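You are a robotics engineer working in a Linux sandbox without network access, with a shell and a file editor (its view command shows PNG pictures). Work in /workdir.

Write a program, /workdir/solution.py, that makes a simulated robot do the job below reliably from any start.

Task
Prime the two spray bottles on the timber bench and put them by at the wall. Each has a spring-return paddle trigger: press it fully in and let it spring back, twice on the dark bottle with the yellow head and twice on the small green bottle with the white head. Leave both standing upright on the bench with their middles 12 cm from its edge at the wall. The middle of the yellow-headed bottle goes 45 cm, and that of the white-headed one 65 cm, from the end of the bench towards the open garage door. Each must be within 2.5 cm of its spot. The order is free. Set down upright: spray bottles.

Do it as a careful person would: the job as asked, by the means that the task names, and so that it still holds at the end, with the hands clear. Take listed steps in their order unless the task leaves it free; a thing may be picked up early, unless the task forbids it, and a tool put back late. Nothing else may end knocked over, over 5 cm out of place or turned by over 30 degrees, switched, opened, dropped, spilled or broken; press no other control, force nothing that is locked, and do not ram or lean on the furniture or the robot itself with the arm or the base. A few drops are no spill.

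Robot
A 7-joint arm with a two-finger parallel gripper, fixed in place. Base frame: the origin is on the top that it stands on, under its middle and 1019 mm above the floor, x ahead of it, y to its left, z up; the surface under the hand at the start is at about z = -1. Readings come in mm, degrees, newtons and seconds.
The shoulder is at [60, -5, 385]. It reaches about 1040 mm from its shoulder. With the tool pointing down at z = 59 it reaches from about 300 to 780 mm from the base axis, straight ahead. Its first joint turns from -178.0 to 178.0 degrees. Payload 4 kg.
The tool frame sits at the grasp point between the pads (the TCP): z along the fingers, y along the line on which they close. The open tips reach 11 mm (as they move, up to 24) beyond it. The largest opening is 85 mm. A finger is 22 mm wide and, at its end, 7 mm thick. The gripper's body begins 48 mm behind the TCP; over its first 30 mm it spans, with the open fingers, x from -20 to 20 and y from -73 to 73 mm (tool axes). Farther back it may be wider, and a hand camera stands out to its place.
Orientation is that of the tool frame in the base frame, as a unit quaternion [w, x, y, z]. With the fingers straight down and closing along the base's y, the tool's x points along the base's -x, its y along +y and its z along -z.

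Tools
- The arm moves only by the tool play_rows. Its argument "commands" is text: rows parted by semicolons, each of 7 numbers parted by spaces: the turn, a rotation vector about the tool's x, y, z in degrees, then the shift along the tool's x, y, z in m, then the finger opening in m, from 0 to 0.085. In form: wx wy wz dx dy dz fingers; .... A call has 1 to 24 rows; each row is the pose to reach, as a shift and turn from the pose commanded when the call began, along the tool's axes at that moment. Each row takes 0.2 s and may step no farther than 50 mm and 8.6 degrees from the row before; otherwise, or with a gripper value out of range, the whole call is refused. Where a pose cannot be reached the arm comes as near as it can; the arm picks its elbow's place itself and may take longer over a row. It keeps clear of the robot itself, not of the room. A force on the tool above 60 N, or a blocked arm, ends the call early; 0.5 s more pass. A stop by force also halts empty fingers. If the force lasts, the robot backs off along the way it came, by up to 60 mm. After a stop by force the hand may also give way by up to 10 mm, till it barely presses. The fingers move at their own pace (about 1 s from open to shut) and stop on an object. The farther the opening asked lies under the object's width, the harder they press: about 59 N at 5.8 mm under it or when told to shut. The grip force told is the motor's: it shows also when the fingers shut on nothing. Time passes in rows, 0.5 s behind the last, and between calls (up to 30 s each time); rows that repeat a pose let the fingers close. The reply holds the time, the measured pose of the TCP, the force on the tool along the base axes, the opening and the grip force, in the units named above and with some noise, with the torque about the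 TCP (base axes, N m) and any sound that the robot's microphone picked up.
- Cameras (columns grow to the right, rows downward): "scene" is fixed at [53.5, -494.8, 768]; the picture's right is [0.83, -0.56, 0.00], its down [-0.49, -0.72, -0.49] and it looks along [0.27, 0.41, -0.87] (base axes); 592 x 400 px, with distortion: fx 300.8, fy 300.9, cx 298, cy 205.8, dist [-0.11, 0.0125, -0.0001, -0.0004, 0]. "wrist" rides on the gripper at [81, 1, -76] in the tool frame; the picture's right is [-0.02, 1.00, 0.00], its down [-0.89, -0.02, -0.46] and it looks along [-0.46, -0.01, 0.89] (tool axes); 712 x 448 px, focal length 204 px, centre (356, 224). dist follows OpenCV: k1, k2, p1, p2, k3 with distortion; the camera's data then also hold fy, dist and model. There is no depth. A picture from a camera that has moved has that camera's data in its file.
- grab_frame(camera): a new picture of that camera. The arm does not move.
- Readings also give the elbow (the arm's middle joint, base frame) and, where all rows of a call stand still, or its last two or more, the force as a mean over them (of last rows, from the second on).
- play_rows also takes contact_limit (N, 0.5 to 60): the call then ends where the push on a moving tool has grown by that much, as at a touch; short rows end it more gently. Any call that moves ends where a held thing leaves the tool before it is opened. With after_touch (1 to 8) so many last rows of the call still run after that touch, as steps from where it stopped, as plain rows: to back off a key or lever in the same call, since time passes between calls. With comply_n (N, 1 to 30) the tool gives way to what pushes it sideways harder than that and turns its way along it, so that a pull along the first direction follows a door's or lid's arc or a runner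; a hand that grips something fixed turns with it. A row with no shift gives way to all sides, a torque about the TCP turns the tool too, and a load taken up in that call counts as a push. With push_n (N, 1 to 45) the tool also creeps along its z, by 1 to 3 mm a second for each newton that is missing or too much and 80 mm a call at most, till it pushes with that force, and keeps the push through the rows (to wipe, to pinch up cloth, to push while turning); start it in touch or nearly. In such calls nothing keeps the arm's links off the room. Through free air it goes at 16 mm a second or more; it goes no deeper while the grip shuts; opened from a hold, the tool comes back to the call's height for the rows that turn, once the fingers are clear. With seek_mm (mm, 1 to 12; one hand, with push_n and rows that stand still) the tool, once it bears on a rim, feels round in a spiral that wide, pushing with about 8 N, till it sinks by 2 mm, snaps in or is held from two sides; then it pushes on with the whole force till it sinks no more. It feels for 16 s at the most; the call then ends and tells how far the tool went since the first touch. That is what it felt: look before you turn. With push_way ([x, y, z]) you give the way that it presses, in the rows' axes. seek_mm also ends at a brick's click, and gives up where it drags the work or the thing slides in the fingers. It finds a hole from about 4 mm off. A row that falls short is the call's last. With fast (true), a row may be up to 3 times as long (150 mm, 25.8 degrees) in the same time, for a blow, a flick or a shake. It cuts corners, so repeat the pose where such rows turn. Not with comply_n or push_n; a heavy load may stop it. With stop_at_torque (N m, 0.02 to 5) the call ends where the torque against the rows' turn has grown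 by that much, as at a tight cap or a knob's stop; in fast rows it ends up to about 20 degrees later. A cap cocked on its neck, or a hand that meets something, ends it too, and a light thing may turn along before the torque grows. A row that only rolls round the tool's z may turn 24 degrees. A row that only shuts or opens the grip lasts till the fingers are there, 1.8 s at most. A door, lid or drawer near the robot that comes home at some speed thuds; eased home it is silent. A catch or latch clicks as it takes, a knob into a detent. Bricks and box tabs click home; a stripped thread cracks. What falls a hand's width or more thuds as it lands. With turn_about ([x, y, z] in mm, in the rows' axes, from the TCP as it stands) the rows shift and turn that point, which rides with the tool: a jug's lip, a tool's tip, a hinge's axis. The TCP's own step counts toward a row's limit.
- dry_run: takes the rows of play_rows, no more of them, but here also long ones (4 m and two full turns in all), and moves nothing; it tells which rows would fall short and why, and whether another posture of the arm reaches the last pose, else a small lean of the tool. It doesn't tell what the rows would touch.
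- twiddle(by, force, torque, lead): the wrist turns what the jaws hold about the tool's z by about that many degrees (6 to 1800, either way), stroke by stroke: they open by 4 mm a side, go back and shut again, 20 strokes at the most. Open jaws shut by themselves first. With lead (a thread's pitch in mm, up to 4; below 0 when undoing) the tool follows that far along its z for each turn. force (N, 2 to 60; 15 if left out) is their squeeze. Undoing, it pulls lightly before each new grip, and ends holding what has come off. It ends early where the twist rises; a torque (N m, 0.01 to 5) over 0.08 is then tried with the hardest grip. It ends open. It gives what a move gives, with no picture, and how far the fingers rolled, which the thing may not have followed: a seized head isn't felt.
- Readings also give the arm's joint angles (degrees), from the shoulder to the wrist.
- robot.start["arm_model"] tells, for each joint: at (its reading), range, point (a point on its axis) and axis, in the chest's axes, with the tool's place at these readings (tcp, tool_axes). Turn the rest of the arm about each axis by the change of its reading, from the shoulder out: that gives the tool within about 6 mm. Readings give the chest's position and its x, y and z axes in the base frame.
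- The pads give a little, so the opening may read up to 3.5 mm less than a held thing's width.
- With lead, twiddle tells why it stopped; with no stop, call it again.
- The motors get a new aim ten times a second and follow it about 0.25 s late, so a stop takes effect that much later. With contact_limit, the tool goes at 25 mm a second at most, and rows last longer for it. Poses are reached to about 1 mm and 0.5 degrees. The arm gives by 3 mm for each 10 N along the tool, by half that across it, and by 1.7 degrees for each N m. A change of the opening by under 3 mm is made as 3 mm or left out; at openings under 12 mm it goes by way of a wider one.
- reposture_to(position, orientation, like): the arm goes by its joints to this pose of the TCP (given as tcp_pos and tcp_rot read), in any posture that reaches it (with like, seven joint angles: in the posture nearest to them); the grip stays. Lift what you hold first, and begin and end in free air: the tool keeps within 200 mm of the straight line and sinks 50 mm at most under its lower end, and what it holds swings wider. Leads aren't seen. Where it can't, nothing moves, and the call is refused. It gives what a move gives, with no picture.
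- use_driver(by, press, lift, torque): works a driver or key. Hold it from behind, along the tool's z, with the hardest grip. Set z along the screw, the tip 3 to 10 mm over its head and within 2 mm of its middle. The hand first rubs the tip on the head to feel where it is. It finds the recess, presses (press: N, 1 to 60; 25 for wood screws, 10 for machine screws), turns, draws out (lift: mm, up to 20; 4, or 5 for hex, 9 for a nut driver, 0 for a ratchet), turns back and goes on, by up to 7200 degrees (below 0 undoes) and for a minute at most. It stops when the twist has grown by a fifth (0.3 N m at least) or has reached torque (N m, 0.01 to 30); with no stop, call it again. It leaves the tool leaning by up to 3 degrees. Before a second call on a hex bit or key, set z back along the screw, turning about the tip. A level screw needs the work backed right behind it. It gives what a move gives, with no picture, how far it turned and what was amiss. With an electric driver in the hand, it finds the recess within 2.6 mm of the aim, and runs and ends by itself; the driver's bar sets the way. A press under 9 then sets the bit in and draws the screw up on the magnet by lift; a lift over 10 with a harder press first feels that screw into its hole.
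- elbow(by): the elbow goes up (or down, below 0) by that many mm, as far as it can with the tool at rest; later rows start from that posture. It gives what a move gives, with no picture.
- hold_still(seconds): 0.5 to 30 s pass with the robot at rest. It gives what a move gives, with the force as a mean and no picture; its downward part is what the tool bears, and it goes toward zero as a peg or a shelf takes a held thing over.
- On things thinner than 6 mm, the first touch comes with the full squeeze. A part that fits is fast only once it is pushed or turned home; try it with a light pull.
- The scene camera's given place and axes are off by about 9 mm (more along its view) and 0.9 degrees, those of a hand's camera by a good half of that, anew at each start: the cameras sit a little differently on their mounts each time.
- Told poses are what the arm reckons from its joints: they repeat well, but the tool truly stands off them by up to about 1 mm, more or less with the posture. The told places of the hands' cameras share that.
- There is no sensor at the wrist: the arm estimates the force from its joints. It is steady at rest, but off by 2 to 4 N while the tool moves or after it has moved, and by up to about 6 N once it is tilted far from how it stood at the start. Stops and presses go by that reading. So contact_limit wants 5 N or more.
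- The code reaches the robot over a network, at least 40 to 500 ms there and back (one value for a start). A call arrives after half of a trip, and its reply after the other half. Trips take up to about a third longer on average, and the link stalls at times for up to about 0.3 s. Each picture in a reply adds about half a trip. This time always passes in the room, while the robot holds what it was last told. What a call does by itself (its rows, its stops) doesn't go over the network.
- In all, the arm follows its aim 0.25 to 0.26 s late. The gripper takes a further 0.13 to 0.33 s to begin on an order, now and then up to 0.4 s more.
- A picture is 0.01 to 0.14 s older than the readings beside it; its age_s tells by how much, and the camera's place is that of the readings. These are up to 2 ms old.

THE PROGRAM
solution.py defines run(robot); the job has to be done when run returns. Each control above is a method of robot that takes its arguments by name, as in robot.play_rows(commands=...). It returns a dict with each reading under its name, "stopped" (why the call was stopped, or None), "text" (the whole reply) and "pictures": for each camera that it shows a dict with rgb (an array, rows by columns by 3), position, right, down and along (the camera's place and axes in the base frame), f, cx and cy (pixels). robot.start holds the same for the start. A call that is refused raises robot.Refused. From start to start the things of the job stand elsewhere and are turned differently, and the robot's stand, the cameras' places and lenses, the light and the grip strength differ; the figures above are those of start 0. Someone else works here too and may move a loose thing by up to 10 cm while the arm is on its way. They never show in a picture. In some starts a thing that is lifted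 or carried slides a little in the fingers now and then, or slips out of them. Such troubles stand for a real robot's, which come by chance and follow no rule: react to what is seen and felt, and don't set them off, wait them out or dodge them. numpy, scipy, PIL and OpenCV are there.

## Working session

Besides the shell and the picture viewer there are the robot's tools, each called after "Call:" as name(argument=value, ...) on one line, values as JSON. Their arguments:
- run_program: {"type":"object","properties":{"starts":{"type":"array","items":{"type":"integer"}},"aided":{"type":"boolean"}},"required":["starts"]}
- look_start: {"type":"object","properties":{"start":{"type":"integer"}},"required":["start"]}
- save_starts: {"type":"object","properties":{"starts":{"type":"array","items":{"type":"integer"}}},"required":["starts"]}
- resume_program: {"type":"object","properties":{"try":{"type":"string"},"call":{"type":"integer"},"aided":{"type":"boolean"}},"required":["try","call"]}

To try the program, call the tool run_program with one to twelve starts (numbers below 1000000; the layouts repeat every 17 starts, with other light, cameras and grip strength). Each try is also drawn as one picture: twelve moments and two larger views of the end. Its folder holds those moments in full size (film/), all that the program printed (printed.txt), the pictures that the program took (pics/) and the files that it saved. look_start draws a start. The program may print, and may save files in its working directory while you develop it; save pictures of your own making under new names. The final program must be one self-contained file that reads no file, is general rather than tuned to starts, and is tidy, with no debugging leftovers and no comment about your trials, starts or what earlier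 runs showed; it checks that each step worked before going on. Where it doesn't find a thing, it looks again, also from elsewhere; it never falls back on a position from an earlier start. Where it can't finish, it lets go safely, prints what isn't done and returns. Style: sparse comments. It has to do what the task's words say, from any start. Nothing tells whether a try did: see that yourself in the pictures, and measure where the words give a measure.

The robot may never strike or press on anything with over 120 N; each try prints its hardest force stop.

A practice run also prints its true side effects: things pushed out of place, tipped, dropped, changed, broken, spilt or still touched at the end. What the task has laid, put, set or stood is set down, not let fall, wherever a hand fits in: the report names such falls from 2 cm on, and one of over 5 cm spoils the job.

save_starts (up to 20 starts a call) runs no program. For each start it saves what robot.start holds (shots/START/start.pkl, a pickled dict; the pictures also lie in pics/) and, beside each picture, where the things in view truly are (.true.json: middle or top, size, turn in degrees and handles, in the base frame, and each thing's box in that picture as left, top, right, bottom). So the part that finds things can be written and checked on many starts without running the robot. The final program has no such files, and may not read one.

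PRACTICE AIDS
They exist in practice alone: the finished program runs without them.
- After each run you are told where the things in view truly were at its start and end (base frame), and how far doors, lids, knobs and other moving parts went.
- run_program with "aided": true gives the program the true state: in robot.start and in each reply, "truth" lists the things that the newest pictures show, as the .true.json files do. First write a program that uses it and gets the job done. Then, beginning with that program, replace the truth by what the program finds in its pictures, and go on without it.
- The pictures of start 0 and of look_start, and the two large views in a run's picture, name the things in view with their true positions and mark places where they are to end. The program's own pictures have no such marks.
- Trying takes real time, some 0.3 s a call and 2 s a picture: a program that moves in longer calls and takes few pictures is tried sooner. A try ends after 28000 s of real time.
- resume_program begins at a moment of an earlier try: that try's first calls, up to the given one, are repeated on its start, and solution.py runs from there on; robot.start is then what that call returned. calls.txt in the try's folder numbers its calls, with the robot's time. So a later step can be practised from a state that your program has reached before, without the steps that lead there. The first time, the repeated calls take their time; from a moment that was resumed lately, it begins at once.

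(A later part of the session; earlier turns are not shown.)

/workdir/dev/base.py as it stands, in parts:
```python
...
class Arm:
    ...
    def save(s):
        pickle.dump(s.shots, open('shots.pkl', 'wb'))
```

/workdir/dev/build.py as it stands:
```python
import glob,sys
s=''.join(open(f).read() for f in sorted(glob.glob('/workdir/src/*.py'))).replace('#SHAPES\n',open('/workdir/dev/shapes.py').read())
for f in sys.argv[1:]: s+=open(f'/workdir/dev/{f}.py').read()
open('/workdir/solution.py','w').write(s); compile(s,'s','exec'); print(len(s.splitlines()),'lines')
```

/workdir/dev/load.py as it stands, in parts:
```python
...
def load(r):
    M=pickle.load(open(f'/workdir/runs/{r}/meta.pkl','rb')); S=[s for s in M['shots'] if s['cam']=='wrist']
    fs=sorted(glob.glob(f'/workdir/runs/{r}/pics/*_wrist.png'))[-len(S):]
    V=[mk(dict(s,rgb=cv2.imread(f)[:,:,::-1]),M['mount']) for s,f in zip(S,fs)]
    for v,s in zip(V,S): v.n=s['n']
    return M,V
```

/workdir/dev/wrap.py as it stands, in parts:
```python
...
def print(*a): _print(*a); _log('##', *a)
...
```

Call:
run_program(starts=[200,201,202,203,204,205,206,207,208,209])

```text
start 200: the program ran to its end; ended at 235 s after 129 calls; force stops 0; side effects: none; picture: runs/024_start200/film.png
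truly, at the start (base frame, mm): spray trigger middle [743.0, 285.0, 217.0], turned to -0.0 degrees (shut 0.0, open 24.0); small spray bottle trigger middle [365.0, 149.0, 181.0], turned to -0.0 degrees (shut 0.0, open 20.0); weed spray bottle middle [774.0, 284.0, 133.0], turned -3.0 degrees; timber bench top top [375.0, 60.0, -7.0], turned 0.0 degrees; small spray bottle middle [396.0, 149.0, 111.0], turned 0.0 degrees; sander switch middle [649.0, -128.0, 113.0], slid to 0.0 (shut 0.0, open 12.0); orbital sander middle [710.0, -87.0, 71.0], turned -8.0 degrees; sander pad middle [662.0, -80.0, 0.0], turned to 0.0 degrees (shut 0.0, open 360.0)
truly, at the end (base frame, mm): spray trigger middle [589.0, 224.0, 217.0], turned to -0.0 degrees (shut 0.0, open 24.0); small spray bottle trigger middle [391.0, 217.0, 181.0], turned to -0.0 degrees (shut 0.0, open 20.0); weed spray bottle middle [621.0, 221.0, 133.0], turned -6.0 degrees; timber bench top top [375.0, 60.0, -7.0], turned 0.0 degrees; small spray bottle middle [422.0, 217.0, 111.0], turned 0.0 degrees
truly, parts that move: spray trigger turns from 0 (shut) to 24 (open) degrees: -0 at the start, -0 to 23.5 on the way, -0 at the end; small spray bottle trigger turns from 0 (shut) to 20 (open) degrees: -0 at the start, -0 to 20 on the way, -0 at the end; sander switch slides from 0 (shut) to 12 (open) mm: 0 at the start, 0 to 0 on the way, 0 at the end; sander pad turns from 0 (shut) to 360 (open) degrees: 0 at the start, 0 to 0 on the way, 0 at the end
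Done: the white-headed bottle had 2 of 2 strokes and stands 5 mm from its spot.
Done: the yellow-headed bottle had 2 of 2 strokes and stands 3 mm from its spot.

start 201: the program ran to its end; ended at 177 s after 127 calls; force stops 0; side effects: none; picture: runs/024_start201/film.png
truly, at the start (base frame, mm): spray trigger middle [714.0, 259.0, 208.0], turned to -0.0 degrees (shut 0.0, open 24.0); small spray bottle trigger middle [422.0, -15.0, 163.0], turned to -0.0 degrees (shut 0.0, open 20.0); weed spray bottle middle [746.0, 247.0, 128.0], turned -21.0 degrees; timber bench top top [360.0, 23.0, -7.0], turned 6.0 degrees; small spray bottle middle [453.0, -11.0, 99.0], turned 6.0 degrees; sander switch middle [654.0, -133.0, 113.0], slid to 0.0 (shut 0.0, open 12.0); orbital sander middle [710.0, -86.0, 71.0], turned -2.0 degrees; sander pad middle [661.0, -84.0, 0.0], turned to 0.0 degrees (shut 0.0, open 360.0); insulating tape middle [890.0, -133.0, 3.0], turned 46.0 degrees
truly, at the end (base frame, mm): spray trigger middle [549.0, 217.0, 208.0], turned to -0.0 degrees (shut 0.0, open 24.0); small spray bottle trigger middle [352.0, 184.0, 163.0], turned to -0.0 degrees (shut 0.0, open 20.0); weed spray bottle middle [583.0, 212.0, 128.0], turned -8.0 degrees; timber bench top top [360.0, 23.0, -7.0], turned 6.0 degrees; small spray bottle middle [382.0, 187.0, 99.0], turned 7.0 degrees
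truly, parts that move: spray trigger turns from 0 (shut) to 24 (open) degrees: -0 at the start, -0 to 24 on the way, -0 at the end; small spray bottle trigger turns from 0 (shut) to 20 (open) degrees: -0 at the start, -0 to 20 on the way, -0 at the end; sander switch slides from 0 (shut) to 12 (open) mm: 0 at the start, 0 to 0 on the way, 0 at the end; sander pad turns from 0 (shut) to 360 (open) degrees: 0 at the start, 0 to 0 on the way, 0 at the end
Done: the white-headed bottle had 2 of 2 strokes and stands 3 mm from its spot.
Done: the yellow-headed bottle had 2 of 2 strokes and stands 3 mm from its spot.

start 202: the program ran to its end; ended at 222 s after 160 calls; force stops 0; side effects: none; picture: runs/024_start202/film.png
truly, at the start (base frame, mm): spray trigger middle [762.0, 276.0, 203.0], turned to -0.0 degrees (shut 0.0, open 24.0); small spray bottle trigger middle [204.0, 180.0, 180.0], turned to -0.0 degrees (shut 0.0, open 20.0); weed spray bottle middle [792.0, 262.0, 125.0], turned -25.0 degrees; timber bench top top [358.0, 60.0, -4.0], turned 0.0 degrees; small spray bottle middle [236.0, 180.0, 111.0], turned 0.0 degrees; sander switch middle [633.0, -127.0, 116.0], slid to 0.0 (shut 0.0, open 12.0); orbital sander middle [694.0, -86.0, 74.0], turned -8.0 degrees; sander pad middle [646.0, -79.0, 2.0], turned to 0.0 degrees (shut 0.0, open 360.0)
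truly, at the end (base frame, mm): spray trigger middle [568.0, 219.0, 203.0], turned to -0.0 degrees (shut 0.0, open 24.0); small spray bottle trigger middle [369.0, 217.0, 180.0], turned to -0.0 degrees (shut 0.0, open 20.0); weed spray bottle middle [601.0, 219.0, 125.0], turned 1.0 degrees; timber bench top top [358.0, 60.0, -4.0], turned 0.0 degrees; small spray bottle middle [401.0, 218.0, 111.0], turned 2.0 degrees
truly, parts that move: spray trigger turns from 0 (shut) to 24 (open) degrees: -0 at the start, -0 to 24 on the way, -0 at the end; small spray bottle trigger turns from 0 (shut) to 20 (open) degrees: -0 at the start, -0 to 20 on the way, -0 at the end; sander switch slides from 0 (shut) to 12 (open) mm: 0 at the start, 0 to 0 on the way, 0 at the end; sander pad turns from 0 (shut) to 360 (open) degrees: 0 at the start, 0 to 0 on the way, 0 at the end
Setback: the yellow-headed bottle slipped.
Done: the white-headed bottle had 2 of 2 strokes and stands 1 mm from its spot.
Done: the yellow-headed bottle had 2 of 2 strokes and stands 1 mm from its spot.

start 203: the program ran to its end; ended at 318 s after 194 calls; force stops 0; side effects: plant mister tipped; plant mister was dropped, not set down; small spray bottle was let fall 19 cm into its place; picture: runs/024_start203/film.png
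truly, at the start (base frame, mm): spray trigger middle [741.0, 125.0, 213.0], turned to -0.0 degrees (shut 0.0, open 24.0); small spray bottle trigger middle [488.0, -19.0, 179.0], turned to -0.0 degrees (shut 0.0, open 20.0); weed spray bottle middle [771.0, 116.0, 132.0], turned -16.0 degrees; timber bench top top [407.0, 48.0, -3.0], turned 5.0 degrees; small spray bottle middle [519.0, -17.0, 111.0], turned 5.0 degrees; sander switch middle [696.0, -116.0, 117.0], slid to 0.0 (shut 0.0, open 12.0); orbital sander middle [753.0, -70.0, 75.0], turned -3.0 degrees; sander pad middle [705.0, -67.0, 4.0], turned to 0.0 degrees (shut 0.0, open 360.0)
truly, at the end (base frame, mm): spray trigger middle [609.0, 232.0, 213.0], turned to -0.0 degrees (shut 0.0, open 24.0); small spray bottle trigger middle [338.0, 250.0, 13.0], turned to -0.0 degrees (shut 0.0, open 20.0); weed spray bottle middle [640.0, 226.0, 132.0], turned -10.0 degrees; timber bench top top [407.0, 48.0, -3.0], turned 5.0 degrees; small spray bottle middle [363.0, 179.0, 20.0], turned -5.0 degrees; sander switch middle [696.0, -116.0, 117.0], slid to 0.0 (shut 0.0, open 12.0); orbital sander middle [753.0, -70.0, 75.0], turned -3.0 degrees
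truly, parts that move: spray trigger turns from 0 (shut) to 24 (open) degrees: -0 at the start, -0 to 24 on the way, -0 at the end; small spray bottle trigger turns from 0 (shut) to 20 (open) degrees: -0 at the start, -0 to 20 on the way, -0 at the end; sander switch slides from 0 (shut) to 12 (open) mm: 0 at the start, 0 to 0 on the way, 0 at the end; sander pad turns from 0 (shut) to 360 (open) degrees: 0 at the start, 0 to 0 on the way, 0 at the end
Setback: the trigger of the white-headed bottle did not reach its stop.
Setback: the white-headed bottle was not found standing on the bench.
Setback: the white-headed bottle was not found standing on the bench.
Not done: the white-headed bottle was not found standing; 1 strokes given.
Done: the yellow-headed bottle had 2 of 2 strokes and stands 5 mm from its spot.

start 204: the program ran to its end; ended at 279 s after 165 calls; force stops 0; side effects: none; picture: runs/024_start204/film.png
truly, at the start (base frame, mm): spray trigger middle [725.0, 152.0, 212.0], turned to -0.0 degrees (shut 0.0, open 24.0); small spray bottle trigger middle [464.0, 101.0, 189.0], turned to -0.0 degrees (shut 0.0, open 20.0); weed spray bottle middle [754.0, 136.0, 132.0], turned -28.0 degrees; timber bench top top [389.0, -13.0, -1.0], turned 1.0 degrees; small spray bottle middle [495.0, 101.0, 118.0], turned 1.0 degrees; sander switch middle [665.0, -198.0, 119.0], slid to 0.0 (shut 0.0, open 12.0); orbital sander middle [725.0, -156.0, 77.0], turned -7.0 degrees; sander pad middle [677.0, -150.0, 5.0], turned to 0.0 degrees (shut 0.0, open 360.0); insulating tape middle [879.0, -222.0, 8.0], turned 15.0 degrees
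truly, at the end (base frame, mm): spray trigger middle [594.0, 157.0, 212.0], turned to -0.0 degrees (shut 0.0, open 24.0); small spray bottle trigger middle [402.0, 148.0, 189.0], turned to -0.0 degrees (shut 0.0, open 20.0); weed spray bottle middle [626.0, 151.0, 132.0], turned -12.0 degrees; timber bench top top [389.0, -13.0, -1.0], turned 1.0 degrees; small spray bottle middle [433.0, 148.0, 118.0], turned -1.0 degrees
truly, parts that move: spray trigger turns from 0 (shut) to 24 (open) degrees: -0 at the start, -0 to 24 on the way, -0 at the end; small spray bottle trigger turns from 0 (shut) to 20 (open) degrees: -0 at the start, -0 to 20 on the way, -0 at the end; sander switch slides from 0 (shut) to 12 (open) mm: 0 at the start, 0 to 0 on the way, 0 at the end; sander pad turns from 0 (shut) to 360 (open) degrees: 0 at the start, 0 to 0 on the way, 0 at the end
Setback: the white-headed bottle slipped.
Setback: the white-headed bottle slipped.
Setback: the yellow-headed bottle slipped.
Done: the white-headed bottle had 2 of 2 strokes and stands 7 mm from its spot.
Done: the yellow-headed bottle had 2 of 2 strokes and stands 1 mm from its spot.

start 205: the program ran to its end; ended at 189 s after 132 calls; force stops 0; side effects: none; picture: runs/024_start205/film.png
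truly, at the start (base frame, mm): spray trigger middle [689.0, 107.0, 205.0], turned to -0.0 degrees (shut 0.0, open 24.0); small spray bottle trigger middle [508.0, 68.0, 191.0], turned to -0.0 degrees (shut 0.0, open 20.0); weed spray bottle middle [719.0, 98.0, 127.0], turned -17.0 degrees; timber bench top top [424.0, 51.0, -4.0], turned -1.0 degrees; small spray bottle middle [539.0, 67.0, 118.0], turned -1.0 degrees; orbital sander middle [757.0, -99.0, 74.0], turned -9.0 degrees; sander pad middle [709.0, -91.0, 3.0], turned to 0.0 degrees (shut 0.0, open 360.0)
truly, at the end (base frame, mm): spray trigger middle [629.0, 213.0, 205.0], turned to -0.0 degrees (shut 0.0, open 24.0); small spray bottle trigger middle [437.0, 204.0, 191.0], turned to -0.0 degrees (shut 0.0, open 20.0); weed spray bottle middle [659.0, 205.0, 127.0], turned -15.0 degrees; timber bench top top [424.0, 51.0, -4.0], turned -1.0 degrees; small spray bottle middle [468.0, 204.0, 118.0], turned 0.0 degrees
truly, parts that move: spray trigger turns from 0 (shut) to 24 (open) degrees: -0 at the start, -0 to 24 on the way, -0 at the end; small spray bottle trigger turns from 0 (shut) to 20 (open) degrees: -0 at the start, -0 to 20 on the way, -0 at the end; sander pad turns from 0 (shut) to 360 (open) degrees: 0 at the start, 0 to 0 on the way, 0 at the end; sander switch slides from 0 (shut) to 12 (open) mm: 0 at the start, 0 to 0 on the way, 0 at the end
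Done: the white-headed bottle had 2 of 2 strokes and stands 2 mm from its spot.
Done: the yellow-headed bottle had 2 of 2 strokes and stands 8 mm from its spot.

start 206: the program ran to its end; ended at 275 s after 173 calls; force stops 0; side effects: none; picture: runs/024_start206/film.png
truly, at the start (base frame, mm): spray trigger middle [752.0, 82.0, 201.0], turned to -0.0 degrees (shut 0.0, open 24.0); small spray bottle trigger middle [500.0, -91.0, 172.0], turned to -0.0 degrees (shut 0.0, open 20.0); weed spray bottle middle [784.0, 82.0, 123.0], turned 0.0 degrees; timber bench top top [420.0, 30.0, -7.0], turned 1.0 degrees; small spray bottle middle [530.0, -91.0, 105.0], turned 1.0 degrees; sander switch middle [697.0, -155.0, 113.0], slid to 0.0 (shut 0.0, open 12.0); orbital sander middle [757.0, -113.0, 71.0], turned -7.0 degrees; sander pad middle [709.0, -107.0, -1.0], turned to 0.0 degrees (shut 0.0, open 360.0)
truly, at the end (base frame, mm): spray trigger middle [630.0, 195.0, 201.0], turned to -0.0 degrees (shut 0.0, open 24.0); small spray bottle trigger middle [437.0, 187.0, 172.0], turned to -0.0 degrees (shut 0.0, open 20.0); weed spray bottle middle [663.0, 193.0, 123.0], turned -2.0 degrees; timber bench top top [420.0, 30.0, -7.0], turned 1.0 degrees; small spray bottle middle [467.0, 188.0, 105.0], turned 1.0 degrees
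truly, parts that move: spray trigger turns from 0 (shut) to 24 (open) degrees: -0 at the start, -0 to 24 on the way, -0 at the end; small spray bottle trigger turns from 0 (shut) to 20 (open) degrees: -0 at the start, -0 to 20 on the way, -0 at the end; sander switch slides from 0 (shut) to 12 (open) mm: 0 at the start, 0 to 0 on the way, 0 at the end; sander pad turns from 0 (shut) to 360 (open) degrees: 0 at the start, 0 to 0 on the way, 0 at the end
Setback: the white-headed bottle slipped.
Setback: the white-headed bottle slipped.
Setback: the white-headed bottle slipped.
Done: the white-headed bottle had 2 of 2 strokes and stands 5 mm from its spot.
Done: the yellow-headed bottle had 2 of 2 strokes and stands 2 mm from its spot.

start 207: the program ran to its end; ended at 286 s after 185 calls; force stops 0; side effects: none; picture: runs/024_start207/film.png
truly, at the start (base frame, mm): spray trigger middle [764.0, 197.0, 215.0], turned to -0.0 degrees (shut 0.0, open 24.0); small spray bottle trigger middle [545.0, 73.0, 176.0], turned to -0.0 degrees (shut 0.0, open 20.0); weed spray bottle middle [796.0, 190.0, 131.0], turned -13.0 degrees; timber bench top top [404.0, 80.0, -9.0], turned 7.0 degrees; small spray bottle middle [576.0, 76.0, 107.0], turned 7.0 degrees; sander switch middle [698.0, -74.0, 111.0], slid to 0.0 (shut 0.0, open 12.0); orbital sander middle [753.0, -27.0, 69.0], turned -1.0 degrees; sander pad middle [705.0, -26.0, -2.0], turned to 0.0 degrees (shut 0.0, open 360.0)
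truly, at the end (base frame, mm): spray trigger middle [600.0, 271.0, 215.0], turned to -0.0 degrees (shut 0.0, open 24.0); small spray bottle trigger middle [396.0, 241.0, 176.0], turned to -0.0 degrees (shut 0.0, open 20.0); weed spray bottle middle [633.0, 268.0, 131.0], turned -5.0 degrees; timber bench top top [404.0, 80.0, -9.0], turned 7.0 degrees; small spray bottle middle [426.0, 245.0, 107.0], turned 7.0 degrees
truly, parts that move: spray trigger turns from 0 (shut) to 24 (open) degrees: -0 at the start, -0 to 23.4 on the way, -0 at the end; small spray bottle trigger turns from 0 (shut) to 20 (open) degrees: -0 at the start, -0 to 20 on the way, -0 at the end; sander switch slides from 0 (shut) to 12 (open) mm: 0 at the start, 0 to 0 on the way, 0 at the end; sander pad turns from 0 (shut) to 360 (open) degrees: 0 at the start, 0 to 0 on the way, 0 at the end
Setback: the yellow-headed bottle slipped.
Setback: the yellow-headed bottle slipped.
Setback: the yellow-headed bottle slipped.
Setback: the yellow-headed bottle slipped.
Done: the white-headed bottle had 2 of 2 strokes and stands 2 mm from its spot.
Done: the yellow-headed bottle had 2 of 2 strokes and stands 6 mm from its spot.

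start 208: the program ran to its end; ended at 261 s after 144 calls; force stops 0; side effects: none; picture: runs/024_start208/film.png
truly, at the start (base frame, mm): spray trigger middle [683.0, 126.0, 206.0], turned to -0.0 degrees (shut 0.0, open 24.0); small spray bottle trigger middle [524.0, 41.0, 176.0], turned to -0.0 degrees (shut 0.0, open 20.0); weed spray bottle middle [712.0, 111.0, 127.0], turned -26.0 degrees; timber bench top top [368.0, 33.0, -4.0], turned 0.0 degrees; small spray bottle middle [557.0, 41.0, 108.0], turned 0.0 degrees
truly, at the end (base frame, mm): spray trigger middle [586.0, 204.0, 206.0], turned to -0.0 degrees (shut 0.0, open 24.0); small spray bottle trigger middle [385.0, 196.0, 176.0], turned to -0.0 degrees (shut 0.0, open 20.0); weed spray bottle middle [617.0, 196.0, 127.0], turned -14.0 degrees; timber bench top top [368.0, 33.0, -4.0], turned 0.0 degrees; small spray bottle middle [418.0, 196.0, 108.0], turned 1.0 degrees
truly, parts that move: spray trigger turns from 0 (shut) to 24 (open) degrees: -0 at the start, -0 to 24 on the way, -0 at the end; small spray bottle trigger turns from 0 (shut) to 20 (open) degrees: -0 at the start, -0 to 20 on the way, -0 at the end; sander switch slides from 0 (shut) to 12 (open) mm: 0 at the start, 0 to 0 on the way, 0 at the end; sander pad turns from 0 (shut) to 360 (open) degrees: 0 at the start, 0 to 0 on the way, 0 at the end
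Setback: the yellow-headed bottle slipped.
Done: the white-headed bottle had 2 of 2 strokes and stands 6 mm from its spot.
Done: the yellow-headed bottle had 2 of 2 strokes and stands 5 mm from its spot.

start 209: the program ran to its end; ended at 219 s after 145 calls; force stops 0; side effects: none; picture: runs/024_start209/film.png
truly, at the start (base frame, mm): spray trigger middle [744.0, 60.0, 218.0], turned to -0.0 degrees (shut 0.0, open 24.0); small spray bottle trigger middle [431.0, -96.0, 164.0], turned to -0.0 degrees (shut 0.0, open 20.0); weed spray bottle middle [775.0, 51.0, 134.0], turned -16.0 degrees; timber bench top top [421.0, 25.0, -6.0], turned -6.0 degrees; small spray bottle middle [463.0, -99.0, 100.0], turned -6.0 degrees; sander switch middle [675.0, -189.0, 114.0], slid to 0.0 (shut 0.0, open 12.0); orbital sander middle [740.0, -154.0, 72.0], turned -14.0 degrees; sander pad middle [693.0, -143.0, 1.0], turned to 0.0 degrees (shut 0.0, open 360.0)
truly, at the end (base frame, mm): spray trigger middle [646.0, 171.0, 218.0], turned to -0.0 degrees (shut 0.0, open 24.0); small spray bottle trigger middle [445.0, 184.0, 164.0], turned to -0.0 degrees (shut 0.0, open 20.0); weed spray bottle middle [677.0, 161.0, 134.0], turned -18.0 degrees; timber bench top top [421.0, 25.0, -6.0], turned -6.0 degrees; small spray bottle middle [477.0, 182.0, 100.0], turned -4.0 degrees
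truly, parts that move: spray trigger turns from 0 (shut) to 24 (open) degrees: -0 at the start, -0 to 24 on the way, -0 at the end; small spray bottle trigger turns from 0 (shut) to 20 (open) degrees: -0 at the start, -0 to 20 on the way, -0 at the end; sander switch slides from 0 (shut) to 12 (open) mm: 0 at the start, 0 to 0 on the way, 0 at the end; sander pad turns from 0 (shut) to 360 (open) degrees: 0 at the start, 0 to 0 on the way, 0 at the end
Setback: the white-headed bottle slipped.
Done: the white-headed bottle had 2 of 2 strokes and stands 3 mm from its spot.
Done: the yellow-headed bottle had 2 of 2 strokes and stands 3 mm from its spot.
```

View /workdir/runs/024_start203/film.png

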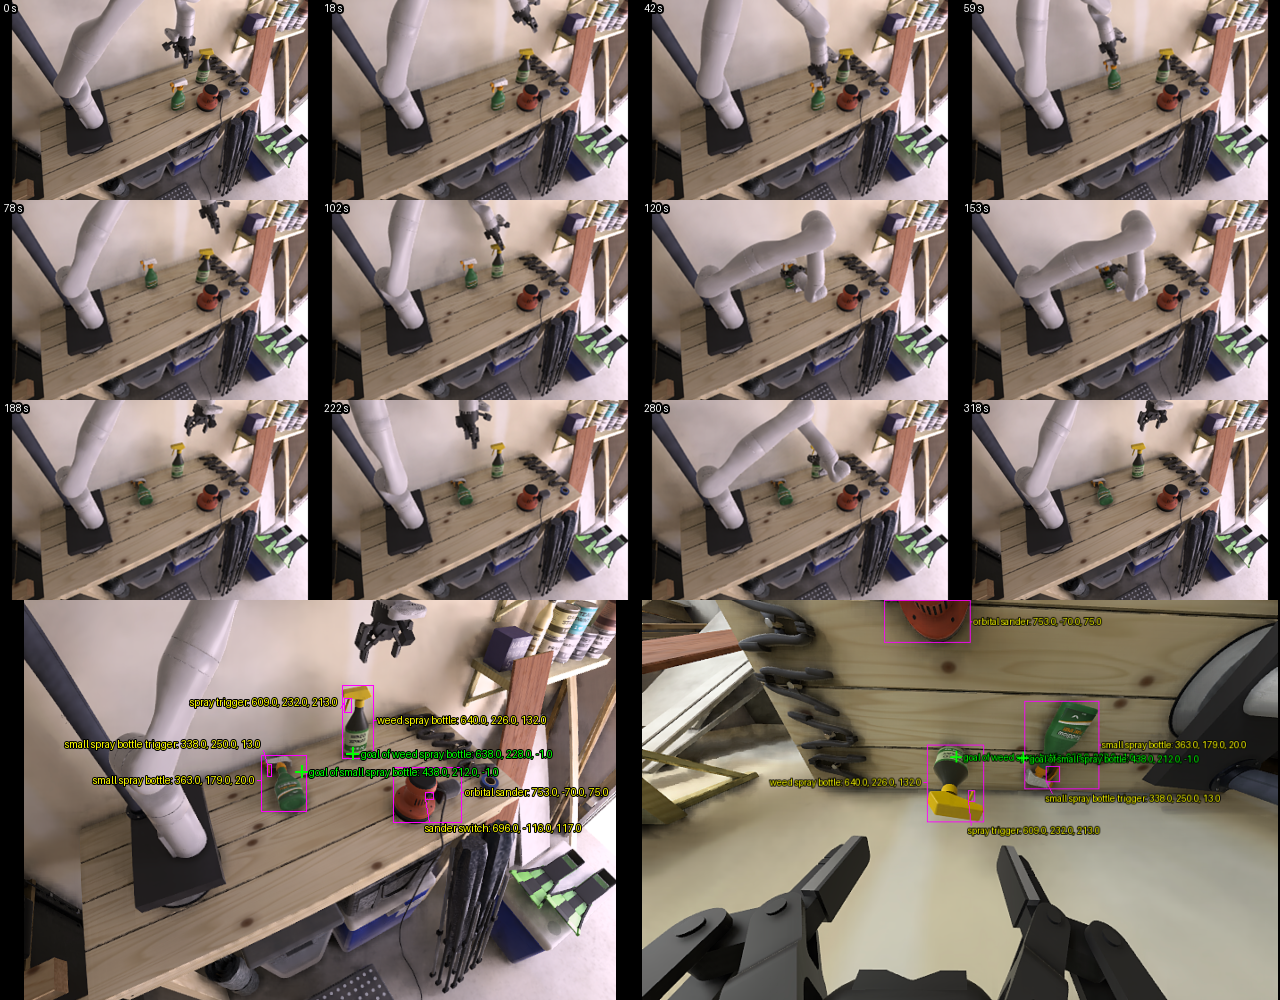

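```bash
cd /workdir && ls runs/024_start203 runs/024_start203/pics | head -150; cut -c1-220 runs/024_start203/calls.txt | sed -n 1,130p
```

```text
runs/024_start203:
calls.txt
film
film.png
pics
printed.txt
solution.py

runs/024_start203/pics:
000_scene.json
000_scene.png
000_wrist.json
000_wrist.png
003_wrist.json
003_wrist.png
006_wrist.json
006_wrist.png
008_wrist.json
008_wrist.png
011_wrist.json
011_wrist.png
013_wrist.json
013_wrist.png
016_wrist.json
016_wrist.png
018_wrist.json
018_wrist.png
021_wrist.json
021_wrist.png
027_wrist.json
027_wrist.png
030_wrist.json
030_wrist.png
033_wrist.json
033_wrist.png
036_wrist.json
036_wrist.png
039_wrist.json
039_wrist.png
041_wrist.json
041_wrist.png
043_wrist.json
043_wrist.png
046_wrist.json
046_wrist.png
048_wrist.json
048_wrist.png
050_wrist.json
050_wrist.png
053_wrist.json
053_wrist.png
055_wrist.json
055_wrist.png
062_wrist.json
062_wrist.png
068_wrist.json
068_wrist.png
070_wrist.json
070_wrist.png
073_wrist.json
073_wrist.png
076_wrist.json
076_wrist.png
085_wrist.json
085_wrist.png
091_wrist.json
091_wrist.png
094_wrist.json
094_wrist.png
096_wrist.json
096_wrist.png
099_wrist.json
099_wrist.png
101_wrist.json
101_wrist.png
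107_wrist.json
107_wrist.png
112_wrist.json
112_wrist.png
120_wrist.json
120_wrist.png
123_wrist.json
123_wrist.png
125_wrist.json
125_wrist.png
136_wrist.json
136_wrist.png
138_wrist.json
138_wrist.png
140_wrist.json
140_wrist.png
143_wrist.json
143_wrist.png
145_wrist.json
145_wrist.png
147_wrist.json
147_wrist.png
149_wrist.json
149_wrist.png
152_wrist.json
152_wrist.png
154_wrist.json
154_wrist.png
157_wrist.json
157_wrist.png
159_wrist.json
159_wrist.png
161_wrist.json
161_wrist.png
163_wrist.json
163_wrist.png
166_wrist.json
166_wrist.png
168_wrist.json
168_wrist.png
171_wrist.json
171_wrist.png
173_wrist.json
173_wrist.png
175_wrist.json
175_wrist.png
177_wrist.json
177_wrist.png
180_wrist.json
180_wrist.png
182_wrist.json
182_wrist.png
184_wrist.json
184_wrist.png
187_wrist.json
187_wrist.png
189_wrist.json
189_wrist.png
191_wrist.json
191_wrist.png
193_wrist.json
193_wrist.png
196_wrist.json
196_wrist.png
198_wrist.json
198_wrist.png
200_wrist.json
200_wrist.png
202_wrist.json
202_wrist.png
205_wrist.json
205_wrist.png
210_wrist.json
210_wrist.png
215_wrist.json
1 1.4 s play_rows
2 2.4 s play_rows
3 2.6 s grab_frame
4 6.0 s play_rows
5 6.3 s grab_frame
6 9.7 s play_rows
7 9.9 s grab_frame
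8 12.9 s play_rows
9 13.2 s grab_frame
10 15.4 s play_rows
11 15.6 s grab_frame
12 18.4 s play_rows
13 18.6 s grab_frame
14 23.1 s play_rows
15 23.3 s grab_frame
16 25.4 s play_rows
17 25.6 s grab_frame
18 32.2 s elbow
19 32.5 s dry_run
20 36.0 s play_rows
21 37.1 s elbow
22 37.3 s grab_frame
23 39.0 s play_rows
24 39.2 s grab_frame
25 42.3 s play_rows
26 42.5 s grab_frame
27 45.4 s play_rows
28 46.5 s play_rows
29 46.7 s grab_frame
30 48.3 s play_rows
31 48.5 s grab_frame
32 50.1 s play_rows
33 50.3 s grab_frame
34 51.9 s play_rows
35 52.1 s grab_frame
36 53.7 s play_rows
37 53.9 s grab_frame
38 55.5 s play_rows
39 55.8 s grab_frame
40 57.4 s play_rows
41 57.6 s grab_frame
42 59.2 s play_rows
43 59.4 s grab_frame
44 61.0 s play_rows
45 61.2 s grab_frame
46 64.3 s play_rows
47 66.4 s play_rows
48 68.8 s play_rows
49 72.3 s play_rows
50 72.5 s grab_frame
51 73.7 s elbow
52 74.0 s dry_run
53 77.2 s play_rows
54 78.2 s elbow
55 78.4 s grab_frame
56 80.0 s play_rows
57 80.2 s grab_frame
58 83.4 s play_rows
59 83.6 s grab_frame
60 86.1 s play_rows
61 87.3 s play_rows
62 87.6 s grab_frame
63 89.1 s play_rows
64 90.4 s play_rows
65 91.8 s play_rows
66 93.2 s play_rows
67 94.5 s play_rows
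68 95.8 s play_rows
69 96.0 s grab_frame
70 98.8 s play_rows
71 101.5 s play_rows
72 103.4 s play_rows
73 106.8 s play_rows
74 107.0 s grab_frame
75 109.0 s play_rows
76 109.2 s grab_frame
77 112.4 s play_rows
78 112.6 s grab_frame
79 114.2 s play_rows
80 114.4 s grab_frame
81 116.5 s play_rows
82 116.7 s grab_frame
83 118.0 s play_rows
84 119.7 s play_rows
85 121.5 s play_rows
86 124.1 s play_rows
87 124.3 s grab_frame
88 128.5 s play_rows
89 130.2 s play_rows
90 132.1 s play_rows
91 132.3 s grab_frame
92 134.0 s play_rows
93 135.7 s play_rows
94 137.4 s play_rows
95 139.9 s play_rows
96 140.8 s play_rows
97 142.2 s play_rows
98 142.4 s grab_frame
99 144.2 s play_rows
100 144.4 s grab_frame
101 146.6 s play_rows
102 146.8 s grab_frame
103 148.8 s play_rows
104 152.5 s play_rows
105 154.2 s play_rows
106 156.0 s play_rows
107 156.9 s play_rows
108 159.2 s play_rows
109 161.9 s play_rows
110 163.0 s play_rows
111 163.2 s grab_frame
112 166.8 s play_rows
113 167.0 s grab_frame
114 169.3 s play_rows
115 169.6 s grab_frame
116 176.0 s play_rows
117 176.2 s grab_frame
118 178.6 s play_rows
119 178.8 s grab_frame
120 181.2 s play_rows
121 181.4 s grab_frame
122 183.8 s play_rows
123 184.0 s grab_frame
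124 187.6 s play_rows
125 187.8 s grab_frame
126 189.9 s play_rows
127 190.1 s grab_frame
128 198.3 s play_rows
129 198.5 s grab_frame
130 201.5 s play_rows
```

```bash
cd /workdir && python3 - <<'E'
from PIL import Image, ImageDraw
names=['099','101','107','112','120','123','125','136']
W,H=712,448
im=Image.new('RGB',(W*2,H*4))
for i,n in enumerate(names):
    p=Image.open(f'runs/024_start203/pics/{n}_wrist.png').convert('RGB')
    ImageDraw.Draw(p).text((5,5),n,fill=(255,0,0))
    im.paste(p,((i%2)*W,(i//2)*H))
im.save('dev/o.jpg',quality=90)
E
cat dev/wrap.py; cat dev/st.py; cat dev/l.sh
```

```text
# ---- dev wrapper
import pickle as _pk, time as _tm, traceback as _tb, inspect as _in
np.set_printoptions(suppress=True, linewidth=200, precision=1)
_L = []; _T = {}; _S = []; _run, _fit, _print = run, fit, print
_NM = {WHITE: ('small spray bottle', 'small spray bottle trigger', 98, 8.45), YELLOW: ('weed spray bottle', 'spray trigger', 103, 8.65)}
def _log(*a): _L.append(' '.join(map(str, a)))
def print(*a): _print(*a); _log('##', *a)
def _who():
    return '/'.join([f.function for f in _in.stack(0)[2:7] if hasattr(Job, f.function)][:2][::-1])
def _tr():
    s = ''
    for k, (n, tn, L, ax) in _NM.items():
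        if n in _T:
            t = _T[n]; s += f" {n[0]}{np.array(t['centre']).round().astype(int)} y{t['yaw']:.0f} t{t.get('tilt', 0):.0f} z{t['foot_top_z'][0]:.0f} g{_T.get(tn, {}).get('now', -1):.0f}"
    return s
class _Robot:
    def __init__(s, r):
        s.r = r; s.start = r.start; s.Refused = r.Refused; s.n = 0; s.last = r.start; s.take(r.start)
    def take(s, rep):
        tr = rep.get('truth')
        for t in (tr['things'] if isinstance(tr, dict) else tr or []): _T[t['name']] = t
    def __getattr__(s, name):
        def call(**kw):
            try: rep = getattr(s.r, name)(**kw)
            except s.Refused as e: _log('REFUSED', name, e); raise
            s.n += name != 'dry_run'; s.take(rep)
            if name == 'grab_frame':
                pic = dict(rep['pictures'][kw['camera']]); pic.pop('rgb')
                pic.update(n=s.n, cam=kw['camera'], p=np.array(s.last['tcp_pos']), R=Rotation.from_quat(np.roll(s.last['tcp_rot'], -1)).as_matrix(), opening=s.last['opening'], T=dict(_T), tag=_who())
                _S.append(pic); _log(s.n, 'pic', len(_S) - 1, _who(), _tr())
            elif name == 'dry_run': _log(s.n, 'dry', rep['text'][:150].replace('\n', ' '))
            else:
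                if name == 'elbow': _log('  elbow:', rep['text'][:140].replace('\n', ' '))
                s.last = rep; o = kw.get('commands', '0').split()[-1]
                _log(s.n, f"{rep['time']:.0f}s", _who(), np.array(rep['tcp_pos']).round().astype(int), 'q', np.array(rep['joint angles']).round().astype(int), 'ely', round(rep['elbow'][1]), 'F', np.array(rep['wrist_force']),
                     f"op {float(o)*1000:.1f}/{rep['opening']} {rep['finger_force']:.0f}N", _tr(), ('STOP ' + rep['stopped'][:90]) if rep['stopped'] else '')
            return rep
        return call
def fit(views, guess, slack, *a, **k):
    b, sup = _fit(views, guess, slack, *a, **k)
    n, tn, L, ax = _NM[b.kind]; e = ''
    if n in _T:
        t = _T[n]; e = 'err %s' % np.r_[(b.place([-ax, 0, b.kind.height / 2]) - t['centre']), wrap(b.yaw - t['yaw']), 100 * (b.state[6] - t['size'][0] / L), 100 * (b.state[7] - t['size'][2] / b.kind.height)]
    _log('     fit', n[0], b.state[:6], '%.3f %.3f g%.1f' % tuple(b.state[6:]), 'd', b.head - guess.head, 'sup', ' '.join('%.2f' % v for v in sup), e)
    return b, sup
_Job = Job.__init__
def _init(s, r): _Job(s, r); _J.append(s)
Job.__init__ = _init; _J = []
def run(robot):
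    t = _tm.process_time(); r = _Robot(robot)
    try: _run(r)
    except Exception: print(_tb.format_exc()[-900:])
    j = _J[0]
    if j.bench is not None: _log('bench', j.bench, [j.bench.spot(k) for k in KINDS], 'mount', j.arm.mount, _T.get('timber bench top'))
    print('calls', r.n, 'pics', len(_S), 'cpu', round(_tm.process_time() - t))
    open('log.txt', 'w').write('\n'.join(_L) + '\n')
    _pk.dump(dict(shots=_S, mount=j.arm.mount, bench=j.bench and (j.bench.corner, j.bench.yaw), taken=j.taken, T=_T, bottles={k.name[0]: b.state for k, b in j.bottles.items()}), open('meta.pkl', 'wb'))
import re,sys,glob,pickle
# per stroke: true trigger angle at the pressed picture, squeeze, tilt
for r in sorted(sum((glob.glob(f'/workdir/runs/{a}*') for a in sys.argv[1:]),[])):
    M=pickle.load(open(r+'/meta.pkl','rb')); L=open(r+'/log.txt').read(); s=r[-12:]
    for p in M['shots']:
        if p['tag'].endswith('stroke') and p['opening']<60:
            a=p['T']['spray trigger']['now']; b=p['T']['small spray bottle trigger']['now']
            m=re.search(r'^%d \d+s .*op (\S+)/(\S+) (\d+)N.*\n.*\n.* g(-?[\d.]+) d'%(p['n']-1),L,re.M)
            s+=f" | {max(a,b):.1f} v{m[4]} {float(m[2])-float(m[1])-5:+.1f} {m[3]}N"
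    print(s)
# l.sh run from to [keepq]
awk -v a=$2 -v b=$3 '/^[0-9]/{n=$1} n>=a&&n<=b' /workdir/runs/$1/log.txt | if [ -z "$4" ]; then sed -E 's/ q \[[^]]*\] ely -?[0-9]+//'; else cat; fi | sed -E 's/ +/ /g; s/\[ /[/g; s/\. / /g; s/(work|advance|expect)\///' | grep -v '^[0-9]* pic'
```

View /workdir/dev/o.jpg

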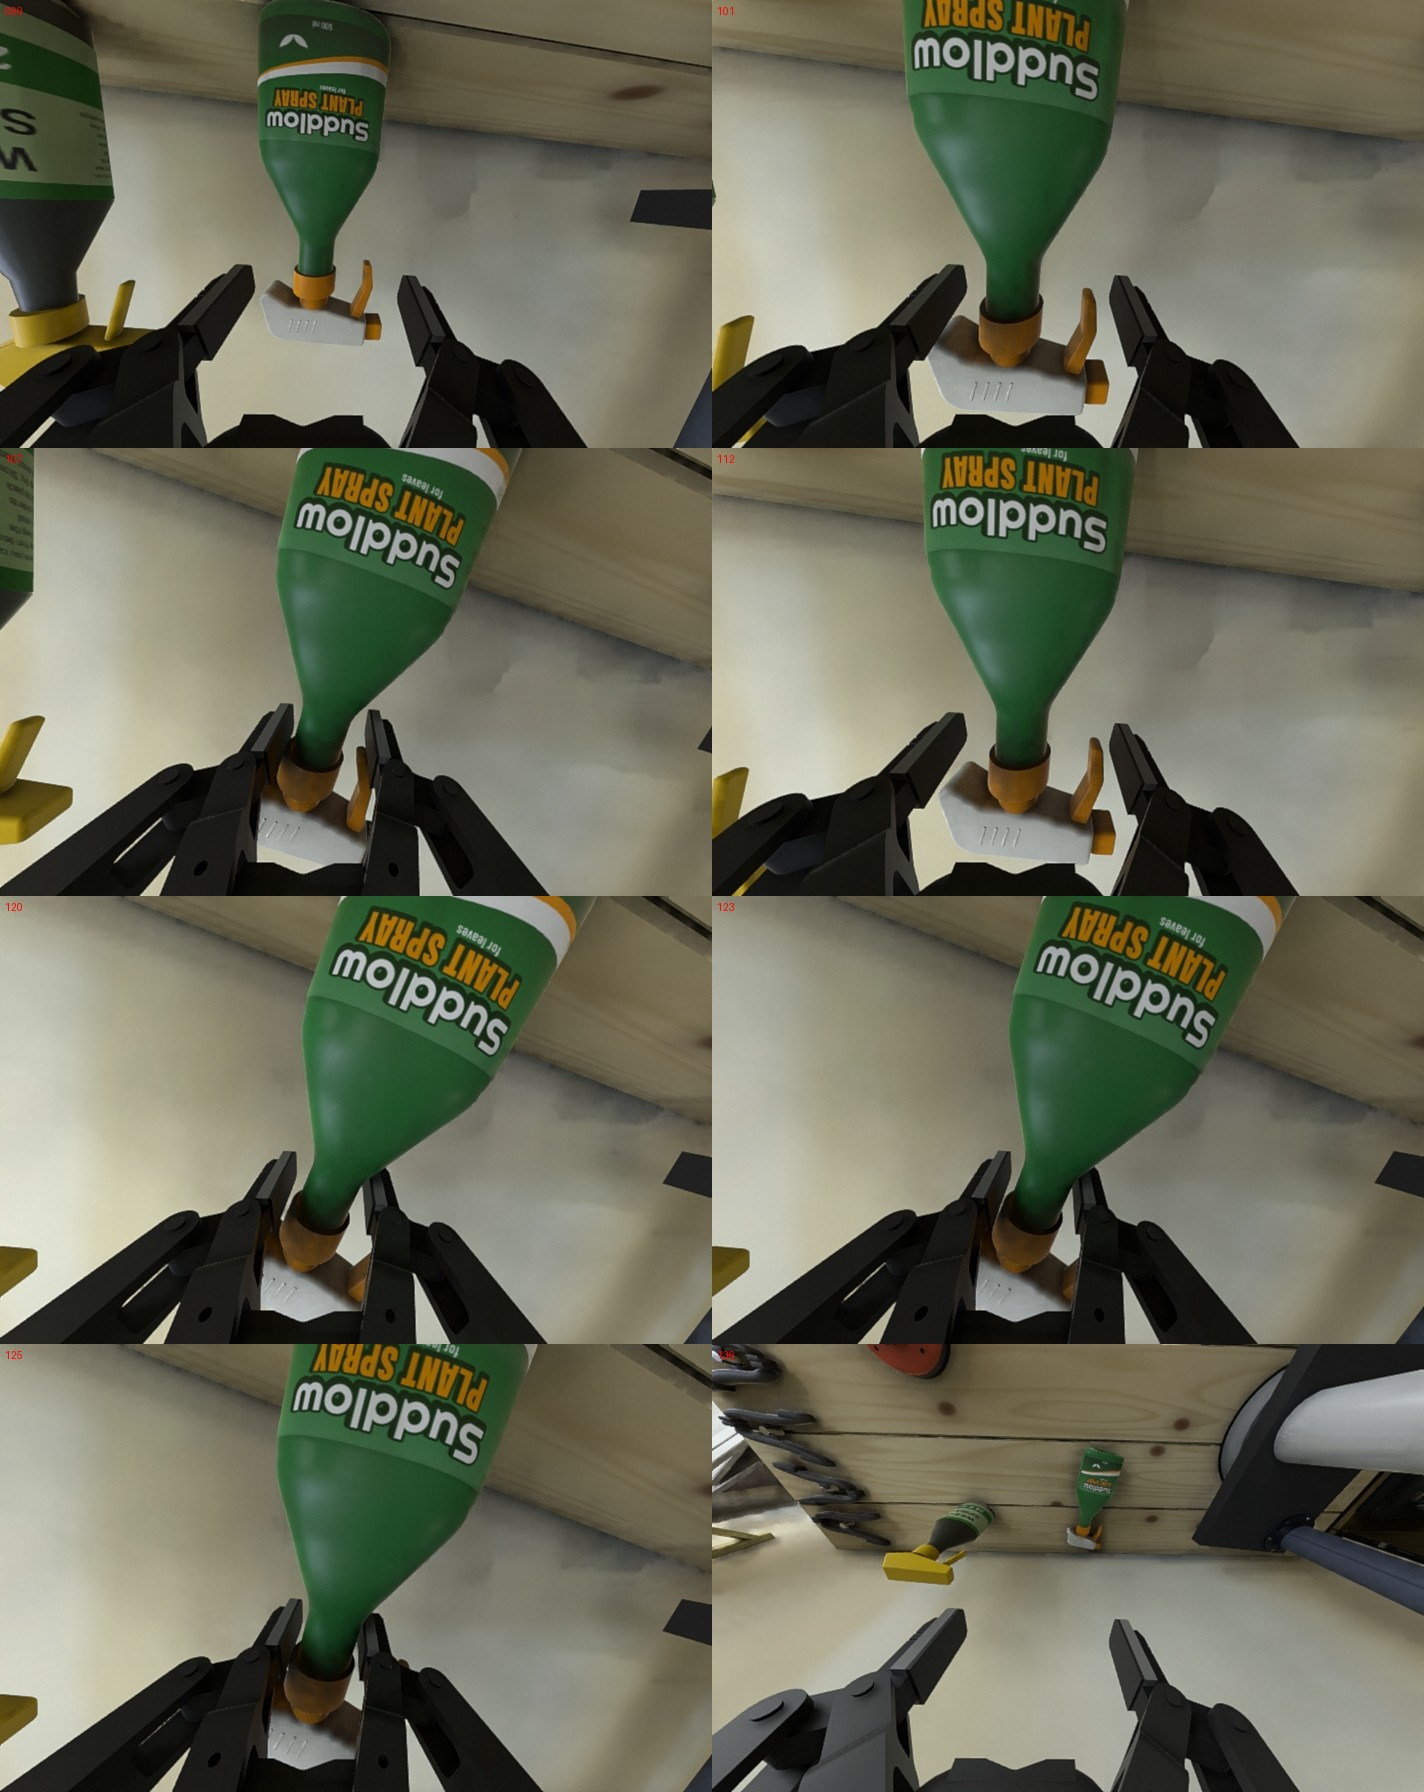

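```bash
cd /workdir && python3 - <<'E'
import json,numpy as np
np.set_printoptions(suppress=True,precision=3,linewidth=200)
for n in ['096','099','101','107','112','120','123','125']:
    j=json.load(open(f'runs/024_start203/pics/{n}_wrist.json'))
    r=np.array(j['right']);a=np.array(j['along'])
    print(n,j['position'],r,a,'heading',np.degrees(np.arctan2(a[1],a[0])).round(1), 'rightheading',np.degrees(np.arctan2(r[1],r[0])).round(1), {k:v for k,v in j.items() if k in('age_s',)})
E
cp solution.py /tmp/solution_024.py; python3 dev/build.py wrap
```

```text
096 [440.0, 24.5, 93.4] [-0.988 -0.123 -0.09 ] [-0.138  0.974  0.178] heading 98.0 rightheading -172.9 {'age_s': 0.045}
099 [437.6, 66.1, 94.6] [-0.987 -0.138 -0.086] [-0.151  0.974  0.17 ] heading 98.8 rightheading -172.0 {'age_s': 0.042}
101 [433.6, 114.3, 94.5] [-0.986 -0.136 -0.091] [-0.151  0.973  0.177] heading 98.8 rightheading -172.1 {'age_s': 0.051}
107 [453.5, 113.4, 92.5] [-0.951 -0.137 -0.276] [-0.186  0.97   0.16 ] heading 100.8 rightheading -171.8 {'age_s': 0.032}
112 [434.7, 114.6, 94.3] [-0.985 -0.144 -0.091] [-0.159  0.972  0.173] heading 99.3 rightheading -171.7 {'age_s': 0.033}
120 [455.1, 117.2, 92.8] [-0.943 -0.191 -0.272] [-0.241  0.956  0.166] heading 104.2 rightheading -168.6 {'age_s': 0.04}
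123 [454.9, 117.1, 92.9] [-0.943 -0.191 -0.271] [-0.241  0.956  0.166] heading 104.2 rightheading -168.6 {'age_s': 0.05}
125 [454.9, 117.1, 92.8] [-0.943 -0.191 -0.271] [-0.241  0.956  0.166] heading 104.2 rightheading -168.6 {'age_s': 0.039}
1160 lines
```

Call:
run_program(starts=[203], aided=true)

```text
start 203: the program ran to its end; ended at 217 s after 144 calls; force stops 0; side effects: none; picture: runs/025_start203/film.png
truly, at the start (base frame, mm): spray trigger middle [741.0, 125.0, 213.0], turned to -0.0 degrees (shut 0.0, open 24.0); small spray bottle trigger middle [488.0, -19.0, 179.0], turned to -0.0 degrees (shut 0.0, open 20.0); weed spray bottle middle [771.0, 116.0, 132.0], turned -16.0 degrees; timber bench top top [407.0, 48.0, -3.0], turned 5.0 degrees; small spray bottle middle [519.0, -17.0, 111.0], turned 5.0 degrees; sander switch middle [696.0, -116.0, 117.0], slid to 0.0 (shut 0.0, open 12.0); orbital sander middle [753.0, -70.0, 75.0], turned -3.0 degrees; sander pad middle [705.0, -67.0, 4.0], turned to 0.0 degrees (shut 0.0, open 360.0)
truly, at the end (base frame, mm): spray trigger middle [610.0, 237.0, 213.0], turned to -0.0 degrees (shut 0.0, open 24.0); small spray bottle trigger middle [398.0, 203.0, 179.0], turned to -0.0 degrees (shut 0.0, open 20.0); weed spray bottle middle [641.0, 231.0, 132.0], turned -10.0 degrees; timber bench top top [407.0, 48.0, -3.0], turned 5.0 degrees; small spray bottle middle [429.0, 210.0, 111.0], turned 13.0 degrees
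truly, parts that move: spray trigger turns from 0 (shut) to 24 (open) degrees: -0 at the start, -0 to 24 on the way, -0 at the end; small spray bottle trigger turns from 0 (shut) to 20 (open) degrees: -0 at the start, -0 to 20 on the way, -0 at the end; sander switch slides from 0 (shut) to 12 (open) mm: 0 at the start, 0 to 0 on the way, 0 at the end; sander pad turns from 0 (shut) to 360 (open) degrees: 0 at the start, 0 to 0 on the way, 0 at the end
Done: the white-headed bottle had 2 of 2 strokes and stands 9 mm from its spot.
Done: the yellow-headed bottle had 2 of 2 strokes and stands 5 mm from its spot.
calls 142 pics 50 cpu 12
```

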